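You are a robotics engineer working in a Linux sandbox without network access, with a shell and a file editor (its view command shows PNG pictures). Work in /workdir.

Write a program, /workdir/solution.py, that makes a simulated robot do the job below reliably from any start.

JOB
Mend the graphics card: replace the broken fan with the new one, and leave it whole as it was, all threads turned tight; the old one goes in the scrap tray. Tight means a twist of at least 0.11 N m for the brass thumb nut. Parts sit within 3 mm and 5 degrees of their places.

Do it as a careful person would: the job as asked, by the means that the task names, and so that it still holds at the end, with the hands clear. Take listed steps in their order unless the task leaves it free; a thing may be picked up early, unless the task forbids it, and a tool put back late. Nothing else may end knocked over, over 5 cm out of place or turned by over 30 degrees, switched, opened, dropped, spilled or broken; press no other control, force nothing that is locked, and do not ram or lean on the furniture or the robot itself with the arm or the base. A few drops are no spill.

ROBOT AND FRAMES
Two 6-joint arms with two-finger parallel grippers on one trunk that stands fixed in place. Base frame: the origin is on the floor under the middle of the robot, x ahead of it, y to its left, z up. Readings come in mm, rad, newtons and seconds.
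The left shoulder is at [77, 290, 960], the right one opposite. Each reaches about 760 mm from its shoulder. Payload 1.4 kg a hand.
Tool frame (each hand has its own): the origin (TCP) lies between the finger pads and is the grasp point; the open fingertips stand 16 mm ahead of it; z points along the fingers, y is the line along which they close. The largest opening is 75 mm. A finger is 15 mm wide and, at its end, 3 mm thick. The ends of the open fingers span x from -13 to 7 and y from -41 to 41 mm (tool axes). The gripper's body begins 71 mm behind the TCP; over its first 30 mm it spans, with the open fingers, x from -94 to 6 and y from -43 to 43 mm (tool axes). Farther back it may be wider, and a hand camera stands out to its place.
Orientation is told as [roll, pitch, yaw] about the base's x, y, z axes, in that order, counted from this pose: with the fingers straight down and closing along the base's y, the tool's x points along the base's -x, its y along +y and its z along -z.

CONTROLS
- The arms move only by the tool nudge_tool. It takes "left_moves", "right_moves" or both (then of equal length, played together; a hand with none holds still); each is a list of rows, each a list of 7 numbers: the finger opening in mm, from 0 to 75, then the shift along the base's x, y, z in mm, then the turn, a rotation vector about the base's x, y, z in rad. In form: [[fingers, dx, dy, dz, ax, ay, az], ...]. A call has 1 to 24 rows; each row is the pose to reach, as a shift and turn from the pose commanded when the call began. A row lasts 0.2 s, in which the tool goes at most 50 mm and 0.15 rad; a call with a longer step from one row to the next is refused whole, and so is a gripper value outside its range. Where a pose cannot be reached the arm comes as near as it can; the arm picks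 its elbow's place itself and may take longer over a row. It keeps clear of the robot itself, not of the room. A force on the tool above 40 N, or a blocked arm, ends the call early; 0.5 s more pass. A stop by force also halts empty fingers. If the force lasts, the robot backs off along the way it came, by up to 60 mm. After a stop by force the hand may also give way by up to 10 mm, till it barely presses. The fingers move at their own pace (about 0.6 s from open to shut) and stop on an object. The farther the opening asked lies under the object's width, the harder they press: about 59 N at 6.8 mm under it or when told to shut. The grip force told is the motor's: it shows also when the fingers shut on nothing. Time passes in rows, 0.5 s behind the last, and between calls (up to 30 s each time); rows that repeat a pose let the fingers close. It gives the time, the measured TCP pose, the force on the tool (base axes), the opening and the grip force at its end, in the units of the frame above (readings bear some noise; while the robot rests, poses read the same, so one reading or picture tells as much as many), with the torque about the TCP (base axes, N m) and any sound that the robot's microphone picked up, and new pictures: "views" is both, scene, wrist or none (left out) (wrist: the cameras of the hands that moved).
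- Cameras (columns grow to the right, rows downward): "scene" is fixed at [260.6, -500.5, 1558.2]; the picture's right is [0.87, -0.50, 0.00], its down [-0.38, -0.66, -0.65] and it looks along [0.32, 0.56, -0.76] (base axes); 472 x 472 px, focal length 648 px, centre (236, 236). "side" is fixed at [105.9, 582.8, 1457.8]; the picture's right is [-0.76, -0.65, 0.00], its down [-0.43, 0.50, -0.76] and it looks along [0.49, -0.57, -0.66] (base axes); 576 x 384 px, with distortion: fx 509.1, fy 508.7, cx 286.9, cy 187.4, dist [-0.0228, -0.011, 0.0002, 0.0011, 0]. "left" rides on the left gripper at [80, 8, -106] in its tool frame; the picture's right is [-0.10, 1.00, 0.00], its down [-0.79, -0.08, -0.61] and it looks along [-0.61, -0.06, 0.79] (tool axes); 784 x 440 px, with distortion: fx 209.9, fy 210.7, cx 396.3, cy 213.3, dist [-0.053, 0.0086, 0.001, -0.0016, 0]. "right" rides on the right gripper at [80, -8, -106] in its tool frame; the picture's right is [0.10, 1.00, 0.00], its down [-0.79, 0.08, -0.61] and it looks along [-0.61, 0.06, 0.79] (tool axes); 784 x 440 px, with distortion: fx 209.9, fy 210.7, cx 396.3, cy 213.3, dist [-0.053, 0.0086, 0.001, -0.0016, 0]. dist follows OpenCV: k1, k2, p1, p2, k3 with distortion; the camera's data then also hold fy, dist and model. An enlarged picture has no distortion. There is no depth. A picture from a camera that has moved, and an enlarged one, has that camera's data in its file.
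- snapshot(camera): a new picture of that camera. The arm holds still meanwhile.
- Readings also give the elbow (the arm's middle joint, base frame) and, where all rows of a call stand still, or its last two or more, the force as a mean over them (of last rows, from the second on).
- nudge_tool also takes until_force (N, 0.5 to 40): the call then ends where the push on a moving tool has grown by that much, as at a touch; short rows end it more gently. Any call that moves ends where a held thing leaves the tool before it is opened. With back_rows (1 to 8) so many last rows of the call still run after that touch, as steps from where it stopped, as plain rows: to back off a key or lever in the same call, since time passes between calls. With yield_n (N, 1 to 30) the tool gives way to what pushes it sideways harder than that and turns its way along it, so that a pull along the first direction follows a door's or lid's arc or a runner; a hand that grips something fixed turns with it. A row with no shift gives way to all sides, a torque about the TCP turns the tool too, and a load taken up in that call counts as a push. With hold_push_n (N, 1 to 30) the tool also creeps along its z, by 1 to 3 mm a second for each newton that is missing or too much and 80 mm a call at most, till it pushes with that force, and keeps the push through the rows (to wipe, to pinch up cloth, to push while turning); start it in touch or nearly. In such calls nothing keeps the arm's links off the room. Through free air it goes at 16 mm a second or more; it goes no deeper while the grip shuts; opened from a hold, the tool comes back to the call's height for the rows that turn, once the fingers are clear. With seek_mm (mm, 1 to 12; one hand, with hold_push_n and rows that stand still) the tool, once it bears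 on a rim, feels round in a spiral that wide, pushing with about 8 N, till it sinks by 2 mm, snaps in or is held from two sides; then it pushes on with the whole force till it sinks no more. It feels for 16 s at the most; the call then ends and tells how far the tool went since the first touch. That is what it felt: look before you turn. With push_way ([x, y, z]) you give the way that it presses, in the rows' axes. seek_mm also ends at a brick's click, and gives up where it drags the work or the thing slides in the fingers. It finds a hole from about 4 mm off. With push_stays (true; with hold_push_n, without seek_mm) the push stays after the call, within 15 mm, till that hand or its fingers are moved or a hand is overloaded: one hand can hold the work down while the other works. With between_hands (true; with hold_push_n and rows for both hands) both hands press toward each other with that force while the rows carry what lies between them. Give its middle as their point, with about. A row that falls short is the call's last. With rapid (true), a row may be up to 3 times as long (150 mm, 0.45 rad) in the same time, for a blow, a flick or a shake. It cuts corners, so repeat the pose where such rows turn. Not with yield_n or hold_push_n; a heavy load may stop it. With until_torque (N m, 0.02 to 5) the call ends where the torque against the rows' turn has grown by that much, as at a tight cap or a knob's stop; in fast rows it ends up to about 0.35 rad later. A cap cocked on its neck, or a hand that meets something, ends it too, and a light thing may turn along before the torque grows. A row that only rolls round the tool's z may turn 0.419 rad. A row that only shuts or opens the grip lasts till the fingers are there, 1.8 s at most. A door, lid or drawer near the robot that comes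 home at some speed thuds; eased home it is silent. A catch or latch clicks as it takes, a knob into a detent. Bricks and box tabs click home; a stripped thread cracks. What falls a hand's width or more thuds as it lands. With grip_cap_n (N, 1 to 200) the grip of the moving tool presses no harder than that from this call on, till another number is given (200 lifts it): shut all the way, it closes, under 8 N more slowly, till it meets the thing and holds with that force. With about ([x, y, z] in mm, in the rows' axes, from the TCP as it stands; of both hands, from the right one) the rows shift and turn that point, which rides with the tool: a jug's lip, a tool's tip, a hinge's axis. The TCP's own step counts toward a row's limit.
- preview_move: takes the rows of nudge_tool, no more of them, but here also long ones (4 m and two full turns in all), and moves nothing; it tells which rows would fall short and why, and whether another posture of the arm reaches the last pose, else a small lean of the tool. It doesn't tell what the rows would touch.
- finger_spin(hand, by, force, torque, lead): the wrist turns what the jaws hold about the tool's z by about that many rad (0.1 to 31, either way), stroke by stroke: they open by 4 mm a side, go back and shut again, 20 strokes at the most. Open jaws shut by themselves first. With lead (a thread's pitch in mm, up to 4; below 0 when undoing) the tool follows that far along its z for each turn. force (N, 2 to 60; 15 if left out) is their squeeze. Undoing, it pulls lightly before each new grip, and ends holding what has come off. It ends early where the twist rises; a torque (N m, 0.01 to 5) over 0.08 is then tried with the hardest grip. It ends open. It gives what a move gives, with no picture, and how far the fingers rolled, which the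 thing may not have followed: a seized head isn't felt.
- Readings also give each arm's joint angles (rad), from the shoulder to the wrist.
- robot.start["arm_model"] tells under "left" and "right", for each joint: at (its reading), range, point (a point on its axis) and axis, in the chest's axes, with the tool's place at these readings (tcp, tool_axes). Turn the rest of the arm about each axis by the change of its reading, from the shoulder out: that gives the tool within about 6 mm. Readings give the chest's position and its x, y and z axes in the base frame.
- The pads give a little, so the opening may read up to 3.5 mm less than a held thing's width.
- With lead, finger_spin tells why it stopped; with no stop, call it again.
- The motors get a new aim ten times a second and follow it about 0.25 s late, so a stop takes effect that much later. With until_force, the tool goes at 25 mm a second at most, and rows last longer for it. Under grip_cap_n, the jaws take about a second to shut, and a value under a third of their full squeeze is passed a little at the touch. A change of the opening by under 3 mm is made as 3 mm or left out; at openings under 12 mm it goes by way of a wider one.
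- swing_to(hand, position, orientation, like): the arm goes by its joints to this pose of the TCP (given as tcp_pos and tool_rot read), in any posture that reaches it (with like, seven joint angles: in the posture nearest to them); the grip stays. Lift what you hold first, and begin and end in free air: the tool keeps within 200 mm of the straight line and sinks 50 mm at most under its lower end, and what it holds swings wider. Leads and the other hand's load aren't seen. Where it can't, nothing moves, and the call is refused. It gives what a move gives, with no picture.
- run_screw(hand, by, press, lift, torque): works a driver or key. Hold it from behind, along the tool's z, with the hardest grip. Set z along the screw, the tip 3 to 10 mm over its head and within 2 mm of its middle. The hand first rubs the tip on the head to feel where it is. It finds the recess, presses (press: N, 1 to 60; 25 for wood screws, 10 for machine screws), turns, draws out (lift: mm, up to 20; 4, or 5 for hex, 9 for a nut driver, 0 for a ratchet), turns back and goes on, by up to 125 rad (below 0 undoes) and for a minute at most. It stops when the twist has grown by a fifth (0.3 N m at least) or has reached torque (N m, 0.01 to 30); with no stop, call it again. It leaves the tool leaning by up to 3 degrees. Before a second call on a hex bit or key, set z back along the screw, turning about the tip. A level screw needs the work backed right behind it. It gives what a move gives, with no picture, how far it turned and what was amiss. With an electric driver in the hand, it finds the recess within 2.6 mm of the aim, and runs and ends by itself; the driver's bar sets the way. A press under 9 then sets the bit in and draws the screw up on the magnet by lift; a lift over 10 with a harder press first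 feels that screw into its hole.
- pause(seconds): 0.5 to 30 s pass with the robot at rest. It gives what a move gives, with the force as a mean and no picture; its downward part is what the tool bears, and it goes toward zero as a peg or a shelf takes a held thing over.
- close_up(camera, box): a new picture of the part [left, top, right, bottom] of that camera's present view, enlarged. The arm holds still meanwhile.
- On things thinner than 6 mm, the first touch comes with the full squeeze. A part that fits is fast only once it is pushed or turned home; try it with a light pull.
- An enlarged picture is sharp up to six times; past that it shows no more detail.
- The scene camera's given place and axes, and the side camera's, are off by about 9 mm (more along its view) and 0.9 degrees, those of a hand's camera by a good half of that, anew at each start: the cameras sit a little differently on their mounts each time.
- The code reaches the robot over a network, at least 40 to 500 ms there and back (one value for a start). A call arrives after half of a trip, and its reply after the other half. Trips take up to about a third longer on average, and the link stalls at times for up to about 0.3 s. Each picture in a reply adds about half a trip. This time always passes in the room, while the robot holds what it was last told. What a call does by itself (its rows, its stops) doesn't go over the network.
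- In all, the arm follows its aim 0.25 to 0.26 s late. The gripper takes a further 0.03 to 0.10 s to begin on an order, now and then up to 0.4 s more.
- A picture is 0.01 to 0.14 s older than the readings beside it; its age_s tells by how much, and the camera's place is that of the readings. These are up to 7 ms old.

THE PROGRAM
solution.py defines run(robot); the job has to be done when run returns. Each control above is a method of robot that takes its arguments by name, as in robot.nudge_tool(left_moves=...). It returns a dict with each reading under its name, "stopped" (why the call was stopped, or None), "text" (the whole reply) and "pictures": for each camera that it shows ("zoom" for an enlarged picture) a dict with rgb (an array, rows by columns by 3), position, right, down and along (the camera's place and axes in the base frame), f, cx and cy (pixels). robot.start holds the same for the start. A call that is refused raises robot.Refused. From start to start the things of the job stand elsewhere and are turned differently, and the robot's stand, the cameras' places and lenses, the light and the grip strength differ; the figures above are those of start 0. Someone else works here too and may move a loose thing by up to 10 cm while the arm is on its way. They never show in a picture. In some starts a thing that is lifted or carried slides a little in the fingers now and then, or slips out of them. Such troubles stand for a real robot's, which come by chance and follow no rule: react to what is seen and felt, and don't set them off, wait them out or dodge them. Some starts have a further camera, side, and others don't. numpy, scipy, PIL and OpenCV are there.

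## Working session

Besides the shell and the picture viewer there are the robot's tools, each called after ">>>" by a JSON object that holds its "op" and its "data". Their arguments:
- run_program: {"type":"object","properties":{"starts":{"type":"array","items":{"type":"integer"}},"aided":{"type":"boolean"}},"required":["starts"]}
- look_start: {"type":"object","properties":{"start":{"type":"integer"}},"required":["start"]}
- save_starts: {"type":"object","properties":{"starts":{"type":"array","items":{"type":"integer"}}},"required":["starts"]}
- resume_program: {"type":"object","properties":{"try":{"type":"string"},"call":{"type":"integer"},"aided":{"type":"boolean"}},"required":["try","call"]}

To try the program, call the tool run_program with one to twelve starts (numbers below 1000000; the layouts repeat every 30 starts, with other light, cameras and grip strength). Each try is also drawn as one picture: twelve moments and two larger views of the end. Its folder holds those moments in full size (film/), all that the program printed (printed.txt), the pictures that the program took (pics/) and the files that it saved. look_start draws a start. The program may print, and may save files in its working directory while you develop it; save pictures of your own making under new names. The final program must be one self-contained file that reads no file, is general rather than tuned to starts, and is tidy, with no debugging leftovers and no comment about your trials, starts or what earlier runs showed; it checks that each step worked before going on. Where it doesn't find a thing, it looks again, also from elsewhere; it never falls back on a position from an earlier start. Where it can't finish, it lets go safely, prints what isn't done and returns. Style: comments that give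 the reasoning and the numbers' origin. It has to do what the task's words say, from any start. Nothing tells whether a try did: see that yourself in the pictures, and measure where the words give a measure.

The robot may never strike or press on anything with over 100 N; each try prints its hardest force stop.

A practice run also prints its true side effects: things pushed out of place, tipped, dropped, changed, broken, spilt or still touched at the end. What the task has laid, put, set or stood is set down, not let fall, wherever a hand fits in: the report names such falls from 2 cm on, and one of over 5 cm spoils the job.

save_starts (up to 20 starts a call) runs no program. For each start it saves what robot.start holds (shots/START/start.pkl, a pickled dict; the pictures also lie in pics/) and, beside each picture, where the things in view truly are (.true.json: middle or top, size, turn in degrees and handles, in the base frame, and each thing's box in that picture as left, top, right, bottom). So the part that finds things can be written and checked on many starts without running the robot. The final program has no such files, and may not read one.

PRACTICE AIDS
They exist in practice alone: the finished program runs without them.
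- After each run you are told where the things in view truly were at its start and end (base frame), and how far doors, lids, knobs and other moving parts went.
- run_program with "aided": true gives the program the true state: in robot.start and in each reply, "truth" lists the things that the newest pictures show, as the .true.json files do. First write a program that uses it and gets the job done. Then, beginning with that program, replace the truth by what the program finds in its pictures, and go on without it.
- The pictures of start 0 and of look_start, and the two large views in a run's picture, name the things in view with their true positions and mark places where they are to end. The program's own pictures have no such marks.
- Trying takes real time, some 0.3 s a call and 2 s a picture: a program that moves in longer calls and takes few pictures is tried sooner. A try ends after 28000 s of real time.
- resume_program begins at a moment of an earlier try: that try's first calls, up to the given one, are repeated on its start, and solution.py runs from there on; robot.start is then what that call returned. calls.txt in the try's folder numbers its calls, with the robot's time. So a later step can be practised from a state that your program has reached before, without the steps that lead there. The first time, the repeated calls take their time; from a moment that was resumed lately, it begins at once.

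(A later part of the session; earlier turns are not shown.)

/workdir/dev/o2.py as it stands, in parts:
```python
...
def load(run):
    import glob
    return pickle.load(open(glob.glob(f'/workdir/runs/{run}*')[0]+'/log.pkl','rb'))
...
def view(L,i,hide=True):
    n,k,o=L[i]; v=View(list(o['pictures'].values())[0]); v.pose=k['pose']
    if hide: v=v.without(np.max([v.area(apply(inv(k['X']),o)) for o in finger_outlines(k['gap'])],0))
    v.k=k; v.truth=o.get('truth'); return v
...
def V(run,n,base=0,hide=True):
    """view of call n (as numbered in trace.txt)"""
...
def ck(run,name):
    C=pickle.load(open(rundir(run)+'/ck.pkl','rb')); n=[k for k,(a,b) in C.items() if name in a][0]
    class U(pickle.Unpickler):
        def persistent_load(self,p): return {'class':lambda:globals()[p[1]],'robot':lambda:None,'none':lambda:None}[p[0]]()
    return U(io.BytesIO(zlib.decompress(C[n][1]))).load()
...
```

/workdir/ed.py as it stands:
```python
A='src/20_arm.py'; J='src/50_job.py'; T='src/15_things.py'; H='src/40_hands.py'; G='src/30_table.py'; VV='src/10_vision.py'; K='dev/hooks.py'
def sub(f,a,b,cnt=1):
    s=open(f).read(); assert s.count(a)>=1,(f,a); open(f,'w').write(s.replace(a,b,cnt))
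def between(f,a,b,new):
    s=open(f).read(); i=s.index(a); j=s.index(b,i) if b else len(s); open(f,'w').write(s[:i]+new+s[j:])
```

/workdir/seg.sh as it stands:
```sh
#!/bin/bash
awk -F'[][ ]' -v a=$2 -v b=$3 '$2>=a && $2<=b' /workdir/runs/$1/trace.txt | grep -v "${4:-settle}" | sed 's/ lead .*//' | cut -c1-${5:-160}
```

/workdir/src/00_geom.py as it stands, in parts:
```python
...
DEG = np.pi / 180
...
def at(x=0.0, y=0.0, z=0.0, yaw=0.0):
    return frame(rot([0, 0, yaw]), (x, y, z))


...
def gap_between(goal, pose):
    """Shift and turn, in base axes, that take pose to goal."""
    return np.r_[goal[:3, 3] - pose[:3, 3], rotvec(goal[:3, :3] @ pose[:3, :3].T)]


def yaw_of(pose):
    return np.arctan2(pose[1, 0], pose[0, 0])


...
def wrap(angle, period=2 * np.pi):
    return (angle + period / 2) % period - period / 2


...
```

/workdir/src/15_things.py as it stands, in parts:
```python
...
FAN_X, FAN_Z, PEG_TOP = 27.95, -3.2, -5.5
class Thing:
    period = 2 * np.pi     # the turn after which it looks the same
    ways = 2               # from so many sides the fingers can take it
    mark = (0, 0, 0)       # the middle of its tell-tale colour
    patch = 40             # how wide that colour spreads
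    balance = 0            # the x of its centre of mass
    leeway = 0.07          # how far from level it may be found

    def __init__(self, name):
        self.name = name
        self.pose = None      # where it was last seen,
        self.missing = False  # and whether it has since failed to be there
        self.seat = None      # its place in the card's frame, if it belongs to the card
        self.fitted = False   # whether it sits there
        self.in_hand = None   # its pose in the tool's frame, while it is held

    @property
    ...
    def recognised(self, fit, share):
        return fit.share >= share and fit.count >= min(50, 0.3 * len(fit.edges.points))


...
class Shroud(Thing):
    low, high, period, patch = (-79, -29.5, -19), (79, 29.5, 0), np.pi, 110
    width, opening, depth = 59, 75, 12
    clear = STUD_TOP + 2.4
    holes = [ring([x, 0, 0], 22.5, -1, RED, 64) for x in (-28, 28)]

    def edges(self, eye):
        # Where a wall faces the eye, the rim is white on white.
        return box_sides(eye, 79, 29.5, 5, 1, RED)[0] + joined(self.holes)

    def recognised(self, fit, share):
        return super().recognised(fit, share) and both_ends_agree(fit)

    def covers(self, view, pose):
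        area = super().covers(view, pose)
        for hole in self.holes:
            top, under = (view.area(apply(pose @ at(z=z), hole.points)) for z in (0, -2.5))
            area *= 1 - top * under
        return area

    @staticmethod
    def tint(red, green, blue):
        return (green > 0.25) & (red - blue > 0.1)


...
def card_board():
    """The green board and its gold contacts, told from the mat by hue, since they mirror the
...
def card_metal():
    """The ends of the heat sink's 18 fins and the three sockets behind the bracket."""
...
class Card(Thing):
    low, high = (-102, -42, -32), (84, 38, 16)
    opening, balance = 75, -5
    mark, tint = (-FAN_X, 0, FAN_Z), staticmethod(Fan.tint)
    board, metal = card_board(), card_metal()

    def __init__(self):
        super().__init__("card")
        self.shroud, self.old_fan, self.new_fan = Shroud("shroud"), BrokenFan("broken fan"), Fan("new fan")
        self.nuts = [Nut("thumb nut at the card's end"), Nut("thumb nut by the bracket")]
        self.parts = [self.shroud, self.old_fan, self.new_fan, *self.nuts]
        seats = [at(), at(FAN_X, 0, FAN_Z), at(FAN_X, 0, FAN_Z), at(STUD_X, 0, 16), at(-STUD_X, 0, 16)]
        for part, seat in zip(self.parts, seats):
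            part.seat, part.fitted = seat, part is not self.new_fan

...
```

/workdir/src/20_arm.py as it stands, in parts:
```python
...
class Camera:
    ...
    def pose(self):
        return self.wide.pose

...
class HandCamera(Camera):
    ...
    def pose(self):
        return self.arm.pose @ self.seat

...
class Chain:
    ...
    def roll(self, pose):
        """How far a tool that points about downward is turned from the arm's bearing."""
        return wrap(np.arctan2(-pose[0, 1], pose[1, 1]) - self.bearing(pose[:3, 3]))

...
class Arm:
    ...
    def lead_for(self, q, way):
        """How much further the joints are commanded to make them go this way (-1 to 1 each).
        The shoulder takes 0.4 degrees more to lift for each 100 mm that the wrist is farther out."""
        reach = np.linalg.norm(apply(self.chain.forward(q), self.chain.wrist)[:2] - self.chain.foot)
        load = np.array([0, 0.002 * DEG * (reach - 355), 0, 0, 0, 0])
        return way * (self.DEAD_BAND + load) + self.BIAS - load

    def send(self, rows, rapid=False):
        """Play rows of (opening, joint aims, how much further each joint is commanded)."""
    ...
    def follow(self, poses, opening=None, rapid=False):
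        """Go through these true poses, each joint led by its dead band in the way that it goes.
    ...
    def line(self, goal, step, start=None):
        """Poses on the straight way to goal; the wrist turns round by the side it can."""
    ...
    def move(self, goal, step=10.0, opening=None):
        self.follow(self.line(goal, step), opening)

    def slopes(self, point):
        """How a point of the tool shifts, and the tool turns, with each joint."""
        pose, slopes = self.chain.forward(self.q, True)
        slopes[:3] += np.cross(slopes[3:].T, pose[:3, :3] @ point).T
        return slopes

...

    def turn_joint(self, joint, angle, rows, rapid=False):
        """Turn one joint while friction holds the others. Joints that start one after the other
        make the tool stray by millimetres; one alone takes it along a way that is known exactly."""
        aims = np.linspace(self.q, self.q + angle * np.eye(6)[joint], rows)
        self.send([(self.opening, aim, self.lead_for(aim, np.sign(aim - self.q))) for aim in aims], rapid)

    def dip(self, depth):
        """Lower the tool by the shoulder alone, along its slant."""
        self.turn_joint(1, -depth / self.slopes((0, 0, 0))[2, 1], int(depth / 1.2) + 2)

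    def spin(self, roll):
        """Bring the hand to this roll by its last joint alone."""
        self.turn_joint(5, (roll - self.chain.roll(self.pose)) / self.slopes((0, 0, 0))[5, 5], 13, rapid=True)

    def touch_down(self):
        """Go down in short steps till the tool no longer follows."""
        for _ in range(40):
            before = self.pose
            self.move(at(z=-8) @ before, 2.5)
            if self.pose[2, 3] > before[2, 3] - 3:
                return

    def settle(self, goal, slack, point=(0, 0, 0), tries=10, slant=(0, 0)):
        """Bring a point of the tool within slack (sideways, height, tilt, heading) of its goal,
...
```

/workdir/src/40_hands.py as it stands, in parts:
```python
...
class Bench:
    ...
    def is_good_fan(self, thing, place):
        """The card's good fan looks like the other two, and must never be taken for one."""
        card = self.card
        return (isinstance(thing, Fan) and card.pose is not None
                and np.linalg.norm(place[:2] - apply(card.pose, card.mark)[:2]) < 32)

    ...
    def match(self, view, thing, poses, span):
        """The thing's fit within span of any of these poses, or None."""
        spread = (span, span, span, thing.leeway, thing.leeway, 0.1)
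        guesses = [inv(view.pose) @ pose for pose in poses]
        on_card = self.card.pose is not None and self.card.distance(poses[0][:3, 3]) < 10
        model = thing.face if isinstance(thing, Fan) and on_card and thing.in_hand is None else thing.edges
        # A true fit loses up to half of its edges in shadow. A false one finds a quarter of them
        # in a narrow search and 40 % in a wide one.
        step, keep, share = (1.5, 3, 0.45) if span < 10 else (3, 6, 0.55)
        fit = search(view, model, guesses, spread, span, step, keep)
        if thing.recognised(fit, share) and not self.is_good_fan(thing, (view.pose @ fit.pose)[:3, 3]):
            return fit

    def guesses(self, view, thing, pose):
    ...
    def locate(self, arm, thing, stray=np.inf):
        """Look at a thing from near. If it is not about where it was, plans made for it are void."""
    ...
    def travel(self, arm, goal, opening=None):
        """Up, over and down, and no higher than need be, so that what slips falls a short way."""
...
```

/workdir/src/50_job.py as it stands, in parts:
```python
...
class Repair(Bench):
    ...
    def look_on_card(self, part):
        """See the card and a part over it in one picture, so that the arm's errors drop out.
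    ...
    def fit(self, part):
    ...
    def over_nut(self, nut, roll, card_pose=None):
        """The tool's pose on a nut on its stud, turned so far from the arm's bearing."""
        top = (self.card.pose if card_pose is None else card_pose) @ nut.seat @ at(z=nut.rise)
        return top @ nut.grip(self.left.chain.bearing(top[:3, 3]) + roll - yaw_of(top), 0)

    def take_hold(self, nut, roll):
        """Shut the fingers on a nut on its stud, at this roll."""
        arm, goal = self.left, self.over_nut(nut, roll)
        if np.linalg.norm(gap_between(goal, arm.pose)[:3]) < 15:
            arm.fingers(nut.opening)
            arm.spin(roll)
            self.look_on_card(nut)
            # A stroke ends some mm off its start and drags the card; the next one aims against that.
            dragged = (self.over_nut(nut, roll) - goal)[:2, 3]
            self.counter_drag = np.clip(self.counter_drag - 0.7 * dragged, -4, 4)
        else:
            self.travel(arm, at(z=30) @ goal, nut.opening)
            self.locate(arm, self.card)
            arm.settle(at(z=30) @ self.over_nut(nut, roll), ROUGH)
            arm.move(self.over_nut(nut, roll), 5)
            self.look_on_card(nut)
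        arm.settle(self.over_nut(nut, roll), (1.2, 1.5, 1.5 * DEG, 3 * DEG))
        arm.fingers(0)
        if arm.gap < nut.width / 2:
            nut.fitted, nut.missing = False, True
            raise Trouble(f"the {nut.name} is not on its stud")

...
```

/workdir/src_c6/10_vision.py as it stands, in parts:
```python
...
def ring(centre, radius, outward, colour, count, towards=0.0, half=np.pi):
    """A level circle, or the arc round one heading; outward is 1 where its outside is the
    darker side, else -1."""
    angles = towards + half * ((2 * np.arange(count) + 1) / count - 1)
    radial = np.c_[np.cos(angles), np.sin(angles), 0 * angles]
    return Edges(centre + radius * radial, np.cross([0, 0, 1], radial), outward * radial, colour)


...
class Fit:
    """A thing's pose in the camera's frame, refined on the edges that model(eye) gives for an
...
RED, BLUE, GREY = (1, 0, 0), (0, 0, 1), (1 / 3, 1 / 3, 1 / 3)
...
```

```bash
cd /workdir && ./seg.sh 024_start62 36 70 "travelled" 190 | head -40
```

```text
[36 64.4]      fit card span 7.5 n 345/356 0.97  [ 0.6 -1.4  0.1 -0.4 -0.6 -0. ] 0.1s
[36 64.4]    saw card [440.1 129.6 772.  -94.4   0.4] learnt truth@36 [449, 126, 763, -95, 0]
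[38 68.8]      fit card span 7.5 n 402/411 0.98  [-2.   1.  -0.5  0.1  0.6  0.1] 0.1s
[38 68.8]    saw card [440.7 131.  771.7 -94.5   0.2] learnt truth@38 [449, 126, 763, -95, 0]
[41 76.7]      fit card span 7.5 n 280/301 0.93  [ 1.  -1.1 -0.2  0.2 -0.6 -0. ] 0.1s
[41 76.7]    saw card [439.9 130.5 771.6 -94.5   0.2] learnt truth@41 [449, 126, 763, -95, 0]
[41 76.7] CHECKPOINT take off the thumb nut at the card's end
[44 87.0]      fit card span 7.5 n 309/321 0.96  [ 0.3 -1.3  0.5  0.2  0.1  0. ] 0.1s
[44 87.0]    saw card [439.1 130.6 772.1 -94.8   0.2] learnt truth@44 [449, 126, 763, -95, 0]
[44 87.0]    settle 0 [-1.6  1.1 -1.4  0.4  0.   0.5]
[46 90.0]      fit card span 7.5 n 288/297 0.97  [ 1.2 -0.2 -0.4  0.1 -0.2 -0.1] 0.1s
[47 91.3]    settle 1 [ 0.2 -0.6  0.4  0.2  0.1  0.3]
[48 93.0]    rise pred 0.0 stud [433.1  62.7] yaw [-94.9   0.2] cd [0. 0.] truth@48 [455, 193, 780, -95, 0] [443, 60, 780, -95, 0]
[49 95.2]    turned [ 0.9 10. ] rise 0.11 roll -1.11 F [-7.5, 5.0, 4.0] T [-0.1, 0.23, -0.1] gap 14.3
[50 99.3]    turned [3.11] rise 0.51 roll 2.0 F [6.0, -1.1, -1.4] T [-0.08, -0.23, -0.05] gap 14.3
[52 104.1]    spin [45.2 64.5  1.1] -2.11
[53 104.1]      fit card span 7.5 n 26/244 0.11 FAIL [-1.6 -1.2  0.4  3.9 -2.9  5.6] 0.1s
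[54 104.1]      fit card span 7.5 n 28/241 0.12 FAIL [ 0.6 -7.8 -7.1  1.4  0.4  2.7] 0.1s
[55 104.1]      fit card span 33 n 226/313 0.72  [-69.7 -27.7   1.3   0.6  -0.1 166.6] 1.0s
[55 104.1]    saw card [417.1 201.2 772.6  71.8   0.3] learnt truth@55 [432, 196, 763, -112, 0]
[55 104.1] TROUBLE the card has moved
[58 113.1]      fit card span 7.5 n 213/284 0.75  [ 1.6 -6.1 -1.2 -0.5  0.  -3.6] 0.1s
[58 113.1]    saw card [423.2 201.2 771.6  68.2   0.6] learnt truth@58 [432, 196, 763, -112, 0]
[60 115.5]    settle 2 [-1.8  0.5 -0.2  0.  -0.   0.5]
[62 118.0]      fit card span 7.5 n 161/235 0.69  [-0.1 -0.  -0.2  0.3 -0.1  0.1] 0.1s
[62 118.0]    settle 0 [-1.1  0.1 -1.2  0.4  1.1  0. ]
[63 119.9]    rise pred 0.51 stud [448.  263.3] yaw [68.3  0.3] cd [0. 0.] truth@63 [458, 258, 780, -112, 0] [407, 134, 781, 142, 0]
[64 124.9]    turned [4.] rise 1.02 roll 1.99 F [4.0, 1.9, -1.0] T [0.11, -0.24, -0.1] gap 14.3
[66 129.7]    spin [-9.1 74.6 -1.7] -2.11
[67 129.7]      fit card span 7.5 n 23/146 0.16 FAIL [ 4.  -3.3  1.4  1.5  0.3 -0. ] 0.1s
[68 129.7]      fit card span 7.5 n 13/79 0.16 FAIL [-6.  -3.  -0.6  0.9 -0.2 -5.4] 0.1s
[69 129.7]      fit card span 33 n 104/194 0.54 FAIL [22.7 33.4  0.3  0.9 -0.4 14.6] 1.0s
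```

```bash
cd /workdir && cat > t.py <<'E'
exec(open('ed.py').read())
between(A,'    def turn_joint(','    def touch_down','''    def dip(self, depth):
        """Lower the tool by the shoulder alone. Joints that start one after the other make it
        stray by 1 to 3 mm; this way is slanted, but known exactly."""
        step = np.array([0, -depth / self.slopes((0, 0, 0))[2, 1], 0, 0, 0, 0])
        aims = np.linspace(self.q, self.q + step, int(depth / 1.2) + 2)
        self.send([(self.opening, aim, self.lead_for(aim, np.sign(aim - self.q))) for aim in aims])

''')
between(J,'    def take_hold(','        arm.settle(self.over_nut(nut, roll), (1.2','''    def take_hold(self, nut, roll):
        """Shut the fingers on a nut on its stud, at this roll."""
        arm, goal, up = self.left, self.over_nut(nut, roll), at(z=nut.depth + 7)
        if np.linalg.norm(gap_between(goal, arm.pose)[:3]) < 15:
            # The fingers stray by up to 8 mm in a quick swing, so they swing back above the nut.
            back = [up @ self.over_nut(nut, r) for r in np.linspace(arm.chain.roll(arm.pose), roll, 13)]
            arm.follow(arm.line(back[0], 6) + back, nut.opening, rapid=True)
            self.look_on_card(nut)
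            # A stroke ends some mm off its start and drags the card; the next one aims against that.
            dragged = (self.over_nut(nut, roll) - goal)[:2, 3]
            self.counter_drag = np.clip(self.counter_drag - 0.7 * dragged, -4, 4)
        else:
            self.travel(arm, at(z=10) @ up @ goal, nut.opening)
            self.locate(arm, self.card)
        arm.settle(up @ self.over_nut(nut, roll), (3.5, 12, 3 * DEG, 5 * DEG))
        arm.move(self.over_nut(nut, roll), 4)
''')
s=open(K).read(); import re
s=re.sub(r"wrap_\(Arm,'spin'.*\n","",s); open(K,'w').write(s)
E
python3 t.py; cat > t.py <<'E'
exec(open('dev/o2.py').read())
rows=[]
for r in sorted(glob.glob('runs/02[0-4]_*')):
    r=r.split('/')[1]
    try: L=load(r)
    except Exception: continue
    for i,(n,k,o) in enumerate(L):
        for d in k.get('fits',[]):
            if d['name']=='card' and d['fitted'][0] and d['ok']:
                T=[t for t in o.get('truth') or [] if t['name']=='graphics card' and 'yaw' in t]
                if not T: continue
                flip=abs(wrap(yaw_of(k['pose']@d['pose'])/DEG-T[0]['yaw'],360))>20
                m=d['edges'][:,2]<-1; b=d['edges'][:,2]<-20
                f=lambda m:(int(d['agreed'][m].sum()),int(d['shown'][m].sum()))
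                rows.append((flip,r[1:],i+1,round(d['agreed'].sum()/d['shown'].sum(),2),f(m),f(b)))
for flip in(False,True):
    R=sorted([x for x in rows if x[0]==flip],key=lambda x:x[4][0]/max(1,x[4][1]),reverse=flip); print(flip,len(R))
    for x in R[:14]: print('  ',*x[1:])
E
python3 t.py
```

```text
False 1484
   20_start3 334 0.7 (6, 109) (0, 77)
   20_start3 329 0.69 (7, 109) (0, 77)
   20_start3 331 0.69 (7, 109) (0, 77)
   20_start3 343 0.69 (7, 109) (0, 77)
   20_start3 347 0.7 (7, 109) (0, 77)
   20_start3 353 0.7 (7, 109) (0, 77)
   20_start3 357 0.7 (7, 109) (0, 77)
   20_start3 362 0.69 (7, 109) (0, 77)
   20_start3 369 0.68 (7, 109) (0, 77)
   20_start3 371 0.69 (7, 109) (0, 77)
   20_start3 375 0.69 (7, 109) (0, 77)
   20_start3 380 0.69 (7, 109) (0, 77)
   20_start3 327 0.7 (8, 109) (1, 77)
   20_start3 350 0.7 (8, 109) (1, 77)
True 29
   24_start64 67 0.73 (43, 83) (19, 51)
   24_start62 86 0.8 (49, 95) (23, 63)
   24_start75 133 0.78 (46, 100) (14, 68)
   24_start75 145 0.66 (47, 104) (23, 77)
   24_start76 107 0.7 (36, 88) (21, 56)
   24_start64 143 0.57 (26, 66) (3, 34)
   24_start75 176 0.69 (41, 108) (23, 76)
   24_start75 186 0.68 (38, 107) (23, 75)
   24_start75 60 0.8 (40, 113) (23, 81)
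   24_start76 57 0.62 (37, 108) (20, 76)
   24_start76 119 0.78 (25, 73) (3, 41)
   24_start76 64 0.53 (42, 125) (23, 93)
   24_start75 238 0.71 (34, 107) (15, 75)
   24_start64 126 0.71 (20, 63) (0, 31)
```

```bash
cd /workdir && cat > t.py <<'E'
exec(open('ed.py').read())
sub(T,'''    leeway = 0.07          # how far from level it may be found
''','''    leeway = 0.07          # how far from level it may be found
    look_alikes = ()       # other poses that share much of its outline
''')
sub(T,'''    holes = [ring([x, 0, 0], 22.5, -1, RED, 64) for x in (-28, 28)]
''','''    holes = [ring([x, 0, 0], 22.5, -1, RED, 64) for x in (-FAN_X, FAN_X)]
    look_alikes = at(-2 * FAN_X), at(2 * FAN_X)
''')
sub(T,'''    board, metal = card_board(), card_metal()
''','''    board, metal = card_board(), card_metal()
    look_alikes = (*Shroud.look_alikes, *(at(2 * k * FAN_X, yaw=np.pi) for k in (-1, 0, 1)))
''')
sub(H,'''        if thing.recognised(fit, share) and not self.is_good_fan(thing, (view.pose @ fit.pose)[:3, 3]):
            return fit
''','''        others = thing.look_alikes if span >= 10 else ()
        fits = [fit] + [Fit(view, model, fit.pose @ other, spread, (6, 4, 3, 2, 2)) for other in others]
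        return max((fit for fit in fits
                    if thing.recognised(fit, share) and not self.is_good_fan(thing, (view.pose @ fit.pose)[:3, 3])),
                   key=lambda fit: fit.share, default=None)
''')
E
python3 t.py; cat > t.py <<'E'
exec(open('dev/o2.py').read())
import collections
C=collections.Counter()
for r in sorted(glob.glob('runs/024_*'))+['runs/022_start61','runs/022_start66']:
    r=r.split('/')[1]; L=load(r); J=ck(r,'take off the thumb nut at')
    wide={int(l[1:].split()[0]) for l in open(f'runs/{r}/trace.txt') if ('fit card span 33' in l or 'fit card span 20' in l or 'fit shroud span 33' in l)}
    for n in sorted(wide):
        _,k,o=L[n-1]
        if 'fits' not in k or not k['fits']: continue
        d=k['fits'][-1]; thing=J.card if d['name']=='card' else J.card.shroud
        T=[t for t in o.get('truth') or [] if t['name']=='fan shroud' and 'yaw' in t]
        if not T or T[0]['centre'][2]<700: continue
        v=V(r,n)
        def verdict(pose):
            P=v.pose@pose; return 'true' if abs(wrap(yaw_of(P)/DEG-T[0]['yaw'],360))<10 and np.linalg.norm(P[:2,3]-T[0]['centre'][:2])<30 else 'false'
        spread=(33,33,33,.07,.07,.1)
        fits=[Fit(v,thing.edges,d['pose']@a,spread,(6,4,3,2,2)) for a in (at(),*thing.look_alikes)]
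        f=max((f for f in fits if thing.recognised(f,.55)),key=lambda f:f.share,default=None)
        key=(verdict(d['pose']) if d['ok'] else 'none',verdict(f.pose) if f else 'none'); C[key]+=1
        if key[1]=='false': print(r,n,[round(f.share,2) for f in fits])
print(C)
E
python3 t.py | sed 's/np.float64//g'
```

```text
Counter({('none', 'none'): 54, ('true', 'true'): 47, ('false', 'true'): 13, ('none', 'true'): 6})
```

```bash
cd /workdir && ls && cat b.sh && wc src/*.py && cat src/00_geom.py src/10_vision.py
```

```text
b.sh
dev
ed.py
f.sh
jumps.py
lay.py
m.png
m1.png
m2.png
mont.py
overview.txt
pics
runs
seg.sh
shots
solution.py
src
src_c5
src_c6
src_old
st.py
start0
t.py
t1.py
t10.py
t11.py
t12.py
t13.py
t2.py
t3.py
t4.py
t5.py
t6.py
t7.py
t8.py
t9.py
#!/bin/bash
# b.sh [dev file] [run folder prefix, call]  : development build
cd /workdir; cat src/*.py dev/hooks.py > solution.py
[ -n "$1" ] && [ "$1" != - ] && cat dev/$1.py >> solution.py
if [ -n "$2" ]; then python3 - "$2" "$3" >> solution.py <<'P'
import pickle,sys,glob,base64
ck=pickle.load(open(glob.glob(f'/workdir/runs/{sys.argv[1]}*')[0]+'/ck.pkl','rb')); n=int(sys.argv[2]); name,b=ck[n]
print(f'RESUME[0]=({n},{name!r},{base64.b64encode(b)!r})')
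P
fi
python3 -c "import ast;ast.parse(open('solution.py').read())"; wc solution.py
   88   283  2216 src/00_geom.py
  235  1707 12044 src/10_vision.py
  252  1642 11321 src/15_things.py
  360  2103 17316 src/20_arm.py
   87   611  4882 src/30_table.py
  366  2483 19823 src/40_hands.py
  383  2207 18727 src/50_job.py
 1771 11036 86329 total
import collections
import contextlib
import copy
import functools
import itertools

import cv2
import numpy as np

DEG = np.pi / 180


# ---------------------------------------------------------------- geometry
# Poses are 4 x 4 matrices, lengths are in mm and angles in rad.

def rot(vector):
    return cv2.Rodrigues(np.asarray(vector, float))[0]


def rotvec(matrix):
    spin = np.array([matrix[2, 1] - matrix[1, 2], matrix[0, 2] - matrix[2, 0],
                     matrix[1, 0] - matrix[0, 1]]) / 2
    sine, cosine = np.linalg.norm(spin), (np.trace(matrix) - 1) / 2
    if sine < 1e-6:
        return spin if cosine > 0 else cv2.Rodrigues(np.ascontiguousarray(matrix))[0].ravel()
    return spin / sine * np.arctan2(sine, cosine)


def frame(matrix=None, place=(0, 0, 0)):
    pose = np.eye(4)
    pose[:3, 3] = place
    if matrix is not None:
        pose[:3, :3] = matrix
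    return pose


def at(x=0.0, y=0.0, z=0.0, yaw=0.0):
    return frame(rot([0, 0, yaw]), (x, y, z))


def inv(pose):
    return frame(pose[:3, :3].T, -pose[:3, :3].T @ pose[:3, 3])


def apply(pose, points):
    return np.asarray(points, float) @ pose[:3, :3].T + pose[:3, 3]


def twist(six):
    return frame(rot(six[3:]), six[:3])


def untwist(pose):
    return np.r_[pose[:3, 3], rotvec(pose[:3, :3])]


def gap_between(goal, pose):
    """Shift and turn, in base axes, that take pose to goal."""
    return np.r_[goal[:3, 3] - pose[:3, 3], rotvec(goal[:3, :3] @ pose[:3, :3].T)]


def yaw_of(pose):
    return np.arctan2(pose[1, 0], pose[0, 0])


def tilt_of(pose):
    return np.arccos(np.clip(pose[2, 2], -1, 1))


def wrap(angle, period=2 * np.pi):
    return (angle + period / 2) % period - period / 2


def level(pose, z=None):
    """The same place and heading, lying flat."""
    return at(pose[0, 3], pose[1, 3], pose[2, 3] if z is None else z, yaw_of(pose))


def corners(low, high):
    return np.array(list(itertools.product(*zip(low, high))), float)


def jacobian(function, steps):
    value = function(np.zeros(len(steps)))
    return value, np.stack([(function(d) - value) / d.sum() for d in np.diag(steps)], 1)


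DOWN = frame(np.diag([-1.0, 1.0, -1.0]))  # fingers down, closing along y, camera on the -x side


# ---------------------------------------------------------------- fitting outlines to pictures

class View:
    """A picture with its camera, and a mask of what is known to be hidden in it."""

    def __init__(self, picture):
        self.rgb = picture["rgb"]
        self.image = cv2.GaussianBlur(self.rgb.astype(np.float32), (0, 0), 0.7)
        self.height, self.width = self.rgb.shape[:2]
        self.focal = np.array([picture["f"], picture.get("fy", picture["f"])])
        self.centre = np.array([picture["cx"], picture["cy"]]) - 0.5  # counted from pixel middles
        self.distortion = picture.get("dist")
        u, _, v = np.linalg.svd(np.c_[picture["right"], picture["down"], picture["along"]])
        self.pose = frame(u @ v, picture["position"])
        self.hidden = np.zeros((self.height, self.width), np.float32)

    def project(self, points):
        """Pixels of points given in the camera's frame."""
        flat = points[..., :2] / np.maximum(points[..., 2:], 1e-3)
        if self.distortion is not None:
            k1, k2, p1, p2, k3 = self.distortion
            x, y = flat[..., 0], flat[..., 1]
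            r = np.minimum(x * x + y * y, 6)  # the lens model holds only about as far as the picture
            gain = 1 + r * (k1 + r * (k2 + r * k3))
            flat = np.stack([x * gain + 2 * p1 * x * y + p2 * (r + 2 * x * x),
                             y * gain + p1 * (r + 2 * y * y) + 2 * p2 * x * y], -1)
        return flat * self.focal + self.centre

    def sample(self, spots, image):
        grid = spots.reshape(len(spots), -1, 2).astype(np.float32)
        values = cv2.remap(image, grid, None, cv2.INTER_LINEAR, borderMode=cv2.BORDER_REPLICATE)
        return values.reshape(spots.shape[:-1] + image.shape[2:])

    def shows(self, points):
        """Which points (camera frame) lie in the picture and are not hidden."""
        spots = self.project(points)
        inside = (spots > 3).all(-1) & (spots < [self.width - 4, self.height - 4]).all(-1)
        return inside & (points[..., 2] > 20) & (self.sample(spots[..., None, :], self.hidden)[..., 0] < 0.5)

    def area(self, outline, convex=False):
        """The pixels inside an outline (camera frame), or inside the hull of these points."""
        spots = np.clip(self.project(outline), -2e4, 2e4).round().astype(np.int32)
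        return cv2.fillPoly(np.zeros_like(self.hidden), [cv2.convexHull(spots) if convex else spots], 1.0)

    def without(self, area):
        """This view with an area hidden, and the 3 pixels round it that its blur reaches."""
        view = copy.copy(self)
        view.hidden = np.maximum(self.hidden, cv2.dilate(area, np.ones((7, 7))))
        return view


class Edges:
    """Points on a thing's edges: each with its tangent, the way from the edge's bright side to
    its dark side, and the mix of colour channels in which that is so."""

    def __init__(self, points, tangents, darker, colour):
        self.points = np.array(points, float)
        self.tangents, self.darker, self.colour = (
            np.broadcast_to(np.array(a, float), self.points.shape) for a in (tangents, darker, colour))

    def parts(self):
        return self.points, self.tangents, self.darker, self.colour

    def __add__(self, other):
        return Edges(*(np.r_[a, b] for a, b in zip(self.parts(), other.parts())))

    def __getitem__(self, which):
        return Edges(*(a[which] for a in self.parts()))

    def moved(self, pose):
        turn = pose[:3, :3].T
        return Edges(apply(pose, self.points), self.tangents @ turn, self.darker @ turn, self.colour)

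    def in_picture(self, view):
        """Pixels of these edges (camera frame) and their normals, bright to dark."""
        spots = view.project(self.points)
        along = view.project(self.points + 0.1 * self.tangents) - spots
        normals = np.c_[-along[:, 1], along[:, 0]] / (np.linalg.norm(along, axis=1)[:, None] + 1e-12)
        side = np.sum(normals * (view.project(self.points + 0.1 * self.darker) - spots), 1)
        return spots, normals * np.where(side < 0, -1, 1)[:, None]


def joined(edges):
    edges = list(edges)
    return sum(edges[1:], edges[0])


def segment(a, b, darker, colour, spacing=2.0):
    a, b = np.array(a, float), np.array(b, float)
    length = np.linalg.norm(b - a)
    count = max(1, round(length / spacing))
    return Edges(a + np.outer((np.arange(count) + 0.5) / count, b - a), (b - a) / length, darker, colour)


def ring(centre, radius, outward, colour, count, towards=0.0, half=np.pi):
    """A level circle, or the arc round one heading; outward is 1 where its outside is the
    darker side, else -1."""
    angles = towards + half * ((2 * np.arange(count) + 1) / count - 1)
    radial = np.c_[np.cos(angles), np.sin(angles), 0 * angles]
    return Edges(centre + radius * radial, np.cross([0, 0, 1], radial), outward * radial, colour)


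def box_sides(eye, a, b, corner, outward, colour, spacing=2.0):
    """The straight parts of a box's top rim (half sides a and b): those whose wall is turned
    away from the eye, and those whose wall faces it."""
    rim = joined(segment([corner - a, s * b, 0], [a - corner, s * b, 0], [0, s, 0], colour, spacing)
                 + segment([s * a, corner - b, 0], [s * a, b - corner, 0], [s, 0, 0], colour, spacing)
                 for s in (1, -1))
    facing = np.sum((eye - rim.points) * rim.darker, 1) > 0
    rim.darker = outward * rim.darker
    return rim[~facing], rim[facing]


def blocked(eye, points, low, high):
    """Which points a box hides from the eye."""
    way = np.where(abs(eye - points) < 1e-9, 1e-9, eye - points)
    a, b = (low - points) / way, (high - points) / way
    return np.maximum(np.minimum(a, b).max(1), 0) < np.minimum(np.maximum(a, b).min(1), 1)


def match_edges(view, edges, reach):
    """Search reach pixels to both sides of each edge point (camera frame) for a step of the
    right sense. Gives the normals, the places found, and which were found and are in view."""
    spots, normals = edges.in_picture(view)
    offsets = np.arange(-reach - 1, reach + 1.01, 0.5)
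    probes = spots[:, None] + offsets[:, None] * normals[:, None]
    along = normals[:, None, ::-1] * [1, -1]
    profile = sum(view.sample(probes + k * along, view.image) for k in (-1.5, 0, 1.5)) / 3
    profile = np.einsum("nsc,nc->ns", profile, edges.colour)
    drop, offsets = profile[:, :-2] - profile[:, 2:], offsets[1:-1]
    middle = drop[:, 1:-1]
    score = np.sqrt(np.maximum(middle, 0)) * np.exp(-0.5 * (offsets[1:-1] / reach) ** 2)
    score *= (middle >= drop[:, :-2]) & (middle > drop[:, 2:])
    peak = score.argmax(1) + 1
    a, b, c = (drop[np.arange(len(peak)), peak + k] for k in (-1, 0, 1))
    offset = offsets[peak] + 0.5 * np.clip(0.5 * (a - c) / np.minimum(a - 2 * b + c, -1e-6), -1, 1)
    found = spots + offset[:, None] * normals
    shown = view.shows(edges.points)
    # Under 3 grey levels a pixel, a step is not told from the cameras' grain.
    good = shown & (score.max(1) > 0) & (b > 3) & (view.sample(found[:, None], view.hidden)[:, 0] < 0.5)
    return normals, found, good, shown


class Fit:
    """A thing's pose in the camera's frame, refined on the edges that model(eye) gives for an
    eye at that place in the thing's frame. spread is how far the prior may be off."""

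    def __init__(self, view, model, pose, spread, reaches, prior=None):
        prior = pose if prior is None else prior
        belief = np.diag(1 / np.array(spread, float) ** 2)
        for reach in reaches:
            edges = model(inv(pose)[:3, 3])
            normals, found, good, shown = match_edges(view, edges.moved(pose), reach)

            def misses(step):
                return np.sum((view.project(apply(pose @ twist(step), edges.points)) - found) * normals, 1)

            for share in (1.0, 0.7, 0.5, 0.4):  # Tukey weights, ever narrower
                miss, slopes = jacobian(misses, [0.01] * 3 + [1e-4] * 3)
                width = max(1.0, reach * share)
                weights = good * np.maximum(0, 1 - (miss / width) ** 2) ** 2 / (0.5 * width) ** 2
                sureness = slopes.T @ (slopes * weights[:, None]) + belief
                pull = slopes.T @ (weights * miss) + belief @ untwist(inv(prior) @ pose)
                pose = pose @ twist(-np.linalg.solve(sureness, pull))
        self.pose, self.edges, self.shown = pose, edges, shown
        self.agreed = good & (abs(misses(np.zeros(6))) < 1.0)
        self.count = self.agreed.sum()
        self.share = self.count / max(1, shown.sum())
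        self.doubt = np.sqrt(np.diag(np.linalg.inv(sureness)))


def search(view, model, guesses, spread, span, step, keep=3):
    """The best fit within span of any of these poses (camera frame).

    Each guess is slid over a grid in its own plane; the few places where the blurred picture's
    gradients suit its edges best are then refined."""
    pixels = step * view.focal[0] / np.linalg.norm(guesses[0][:3, 3])
    blur = max(1.0, 0.6 * pixels)
    soft = cv2.GaussianBlur(view.image, (0, 0), blur)
    usable = np.pad(1 - view.hidden[1:-1, 1:-1], 1)[..., None] * np.float32(blur / 8)
    slopes = [cv2.Sobel(soft, -1, 1 - k, k) * usable for k in (0, 1)]
    ticks = np.arange(-span, span + 0.01, step)
    shifts = np.array([[x, y, 0] for x in ticks for y in ticks])
    peaks = []
    for guess in guesses:
        edges = model(inv(guess)[:3, 3])
        edges = edges[::max(1, len(edges.points) // 100)].moved(guess)
        normals = edges.in_picture(view)[1]
        spots = view.project(edges.points + (shifts @ guess[:3, :3].T)[:, None])
        drop = -sum(np.einsum("snc,nc->sn", view.sample(spots, slopes[k]), normals[:, k, None] * edges.colour)
                    for k in (0, 1))
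        scores = np.tanh(drop / 8).mean(1).reshape(len(ticks), -1).astype(np.float32)
        for k in np.flatnonzero(scores >= cv2.dilate(scores, np.ones((5, 5)))):
            peaks.append((scores.flat[k], guess @ at(*shifts[k])))
    peaks.sort(key=lambda peak: -peak[0])
    reaches = [max(2, k * pixels) for k in (2.0, 1.3, 0.8, 0.4, 0, 0)]
    return max((Fit(view, model, pose, spread, reaches) for _, pose in peaks[:keep]), key=lambda fit: fit.count)


RED, BLUE, GREY = (1, 0, 0), (0, 0, 1), (1 / 3, 1 / 3, 1 / 3)

# A finger's outline as its camera sees it, in the tool's frame with y counted from the pad:
# down the outer edge, over the tip and back up the pad's far edge. Triangulated from pictures at
# several openings; the tip is 11 mm wide and 16 mm ahead of the TCP.
FINGER_TIP = 16
FINGER = np.array([[5.6, 19.4, -39.6], [5.5, 7.64, -11.3], [5.33, 3.08, 15.0], [5.8, 1.9, 15.68],
                   [5.2, 0, 16], [-5.47, 0, 16], [-18.14, 0, 2.2], [-34.33, 1.1, -15.6]])


def finger_outlines(gap):
    whole = np.r_[[[6, 38, -105], [6, 38, -70], [6, 26, -50]], FINGER, [[-90, 2, -71], [-90, 0, -110]]]
    body = np.array([[-90, -90, -71], [-90, 90, -71], [6, 90, -71], [6, 90, -110], [6, -90, -110], [6, -90, -71]])
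    return [whole * [1, s, 1] + [0, s * gap / 2, 0] for s in (1, -1)] + [body]


def finger_edges(gap):
    edges = []
    for s in (1, -1):
        points = FINGER * [1, s, 1] + [0, s * gap / 2, 0]
        for i, darker in ((0, -s), (1, -s), (4, s), (5, s), (6, s)):
            edges.append(segment(points[i], points[i + 1], [0, darker, 0], GREY, 1.7)[1:-1])
        edges.append(Edges([points[3]] * 4, [0, 1, 0], [0, 0, -1], GREY))
    return joined(edges)


def hand_points(gap):
    """Points on the hand's underside, in the tool's frame: the fingers, and the body with the
    camera. The body's size is as told; the camera's housing ends at x = 97 and z = -93."""
    outline = np.r_[FINGER, [[-62, 5, -43], [-10, 10, -16]]]
    fingers = np.concatenate([outline * [1, s, 1] + [0, s * gap / 2, 0] for s in (1, -1)])
    body = [[x, y, -71] for x in (-94, -44, 6) for y in (-60, -30, 0, 30, 60)]
    camera = [[x, y, z] for x, z in ((35, -90), (65, -90), (97, -93), (105, -125)) for y in (-32, 0, 32)]
    return fingers, np.array(body + camera, float)
```

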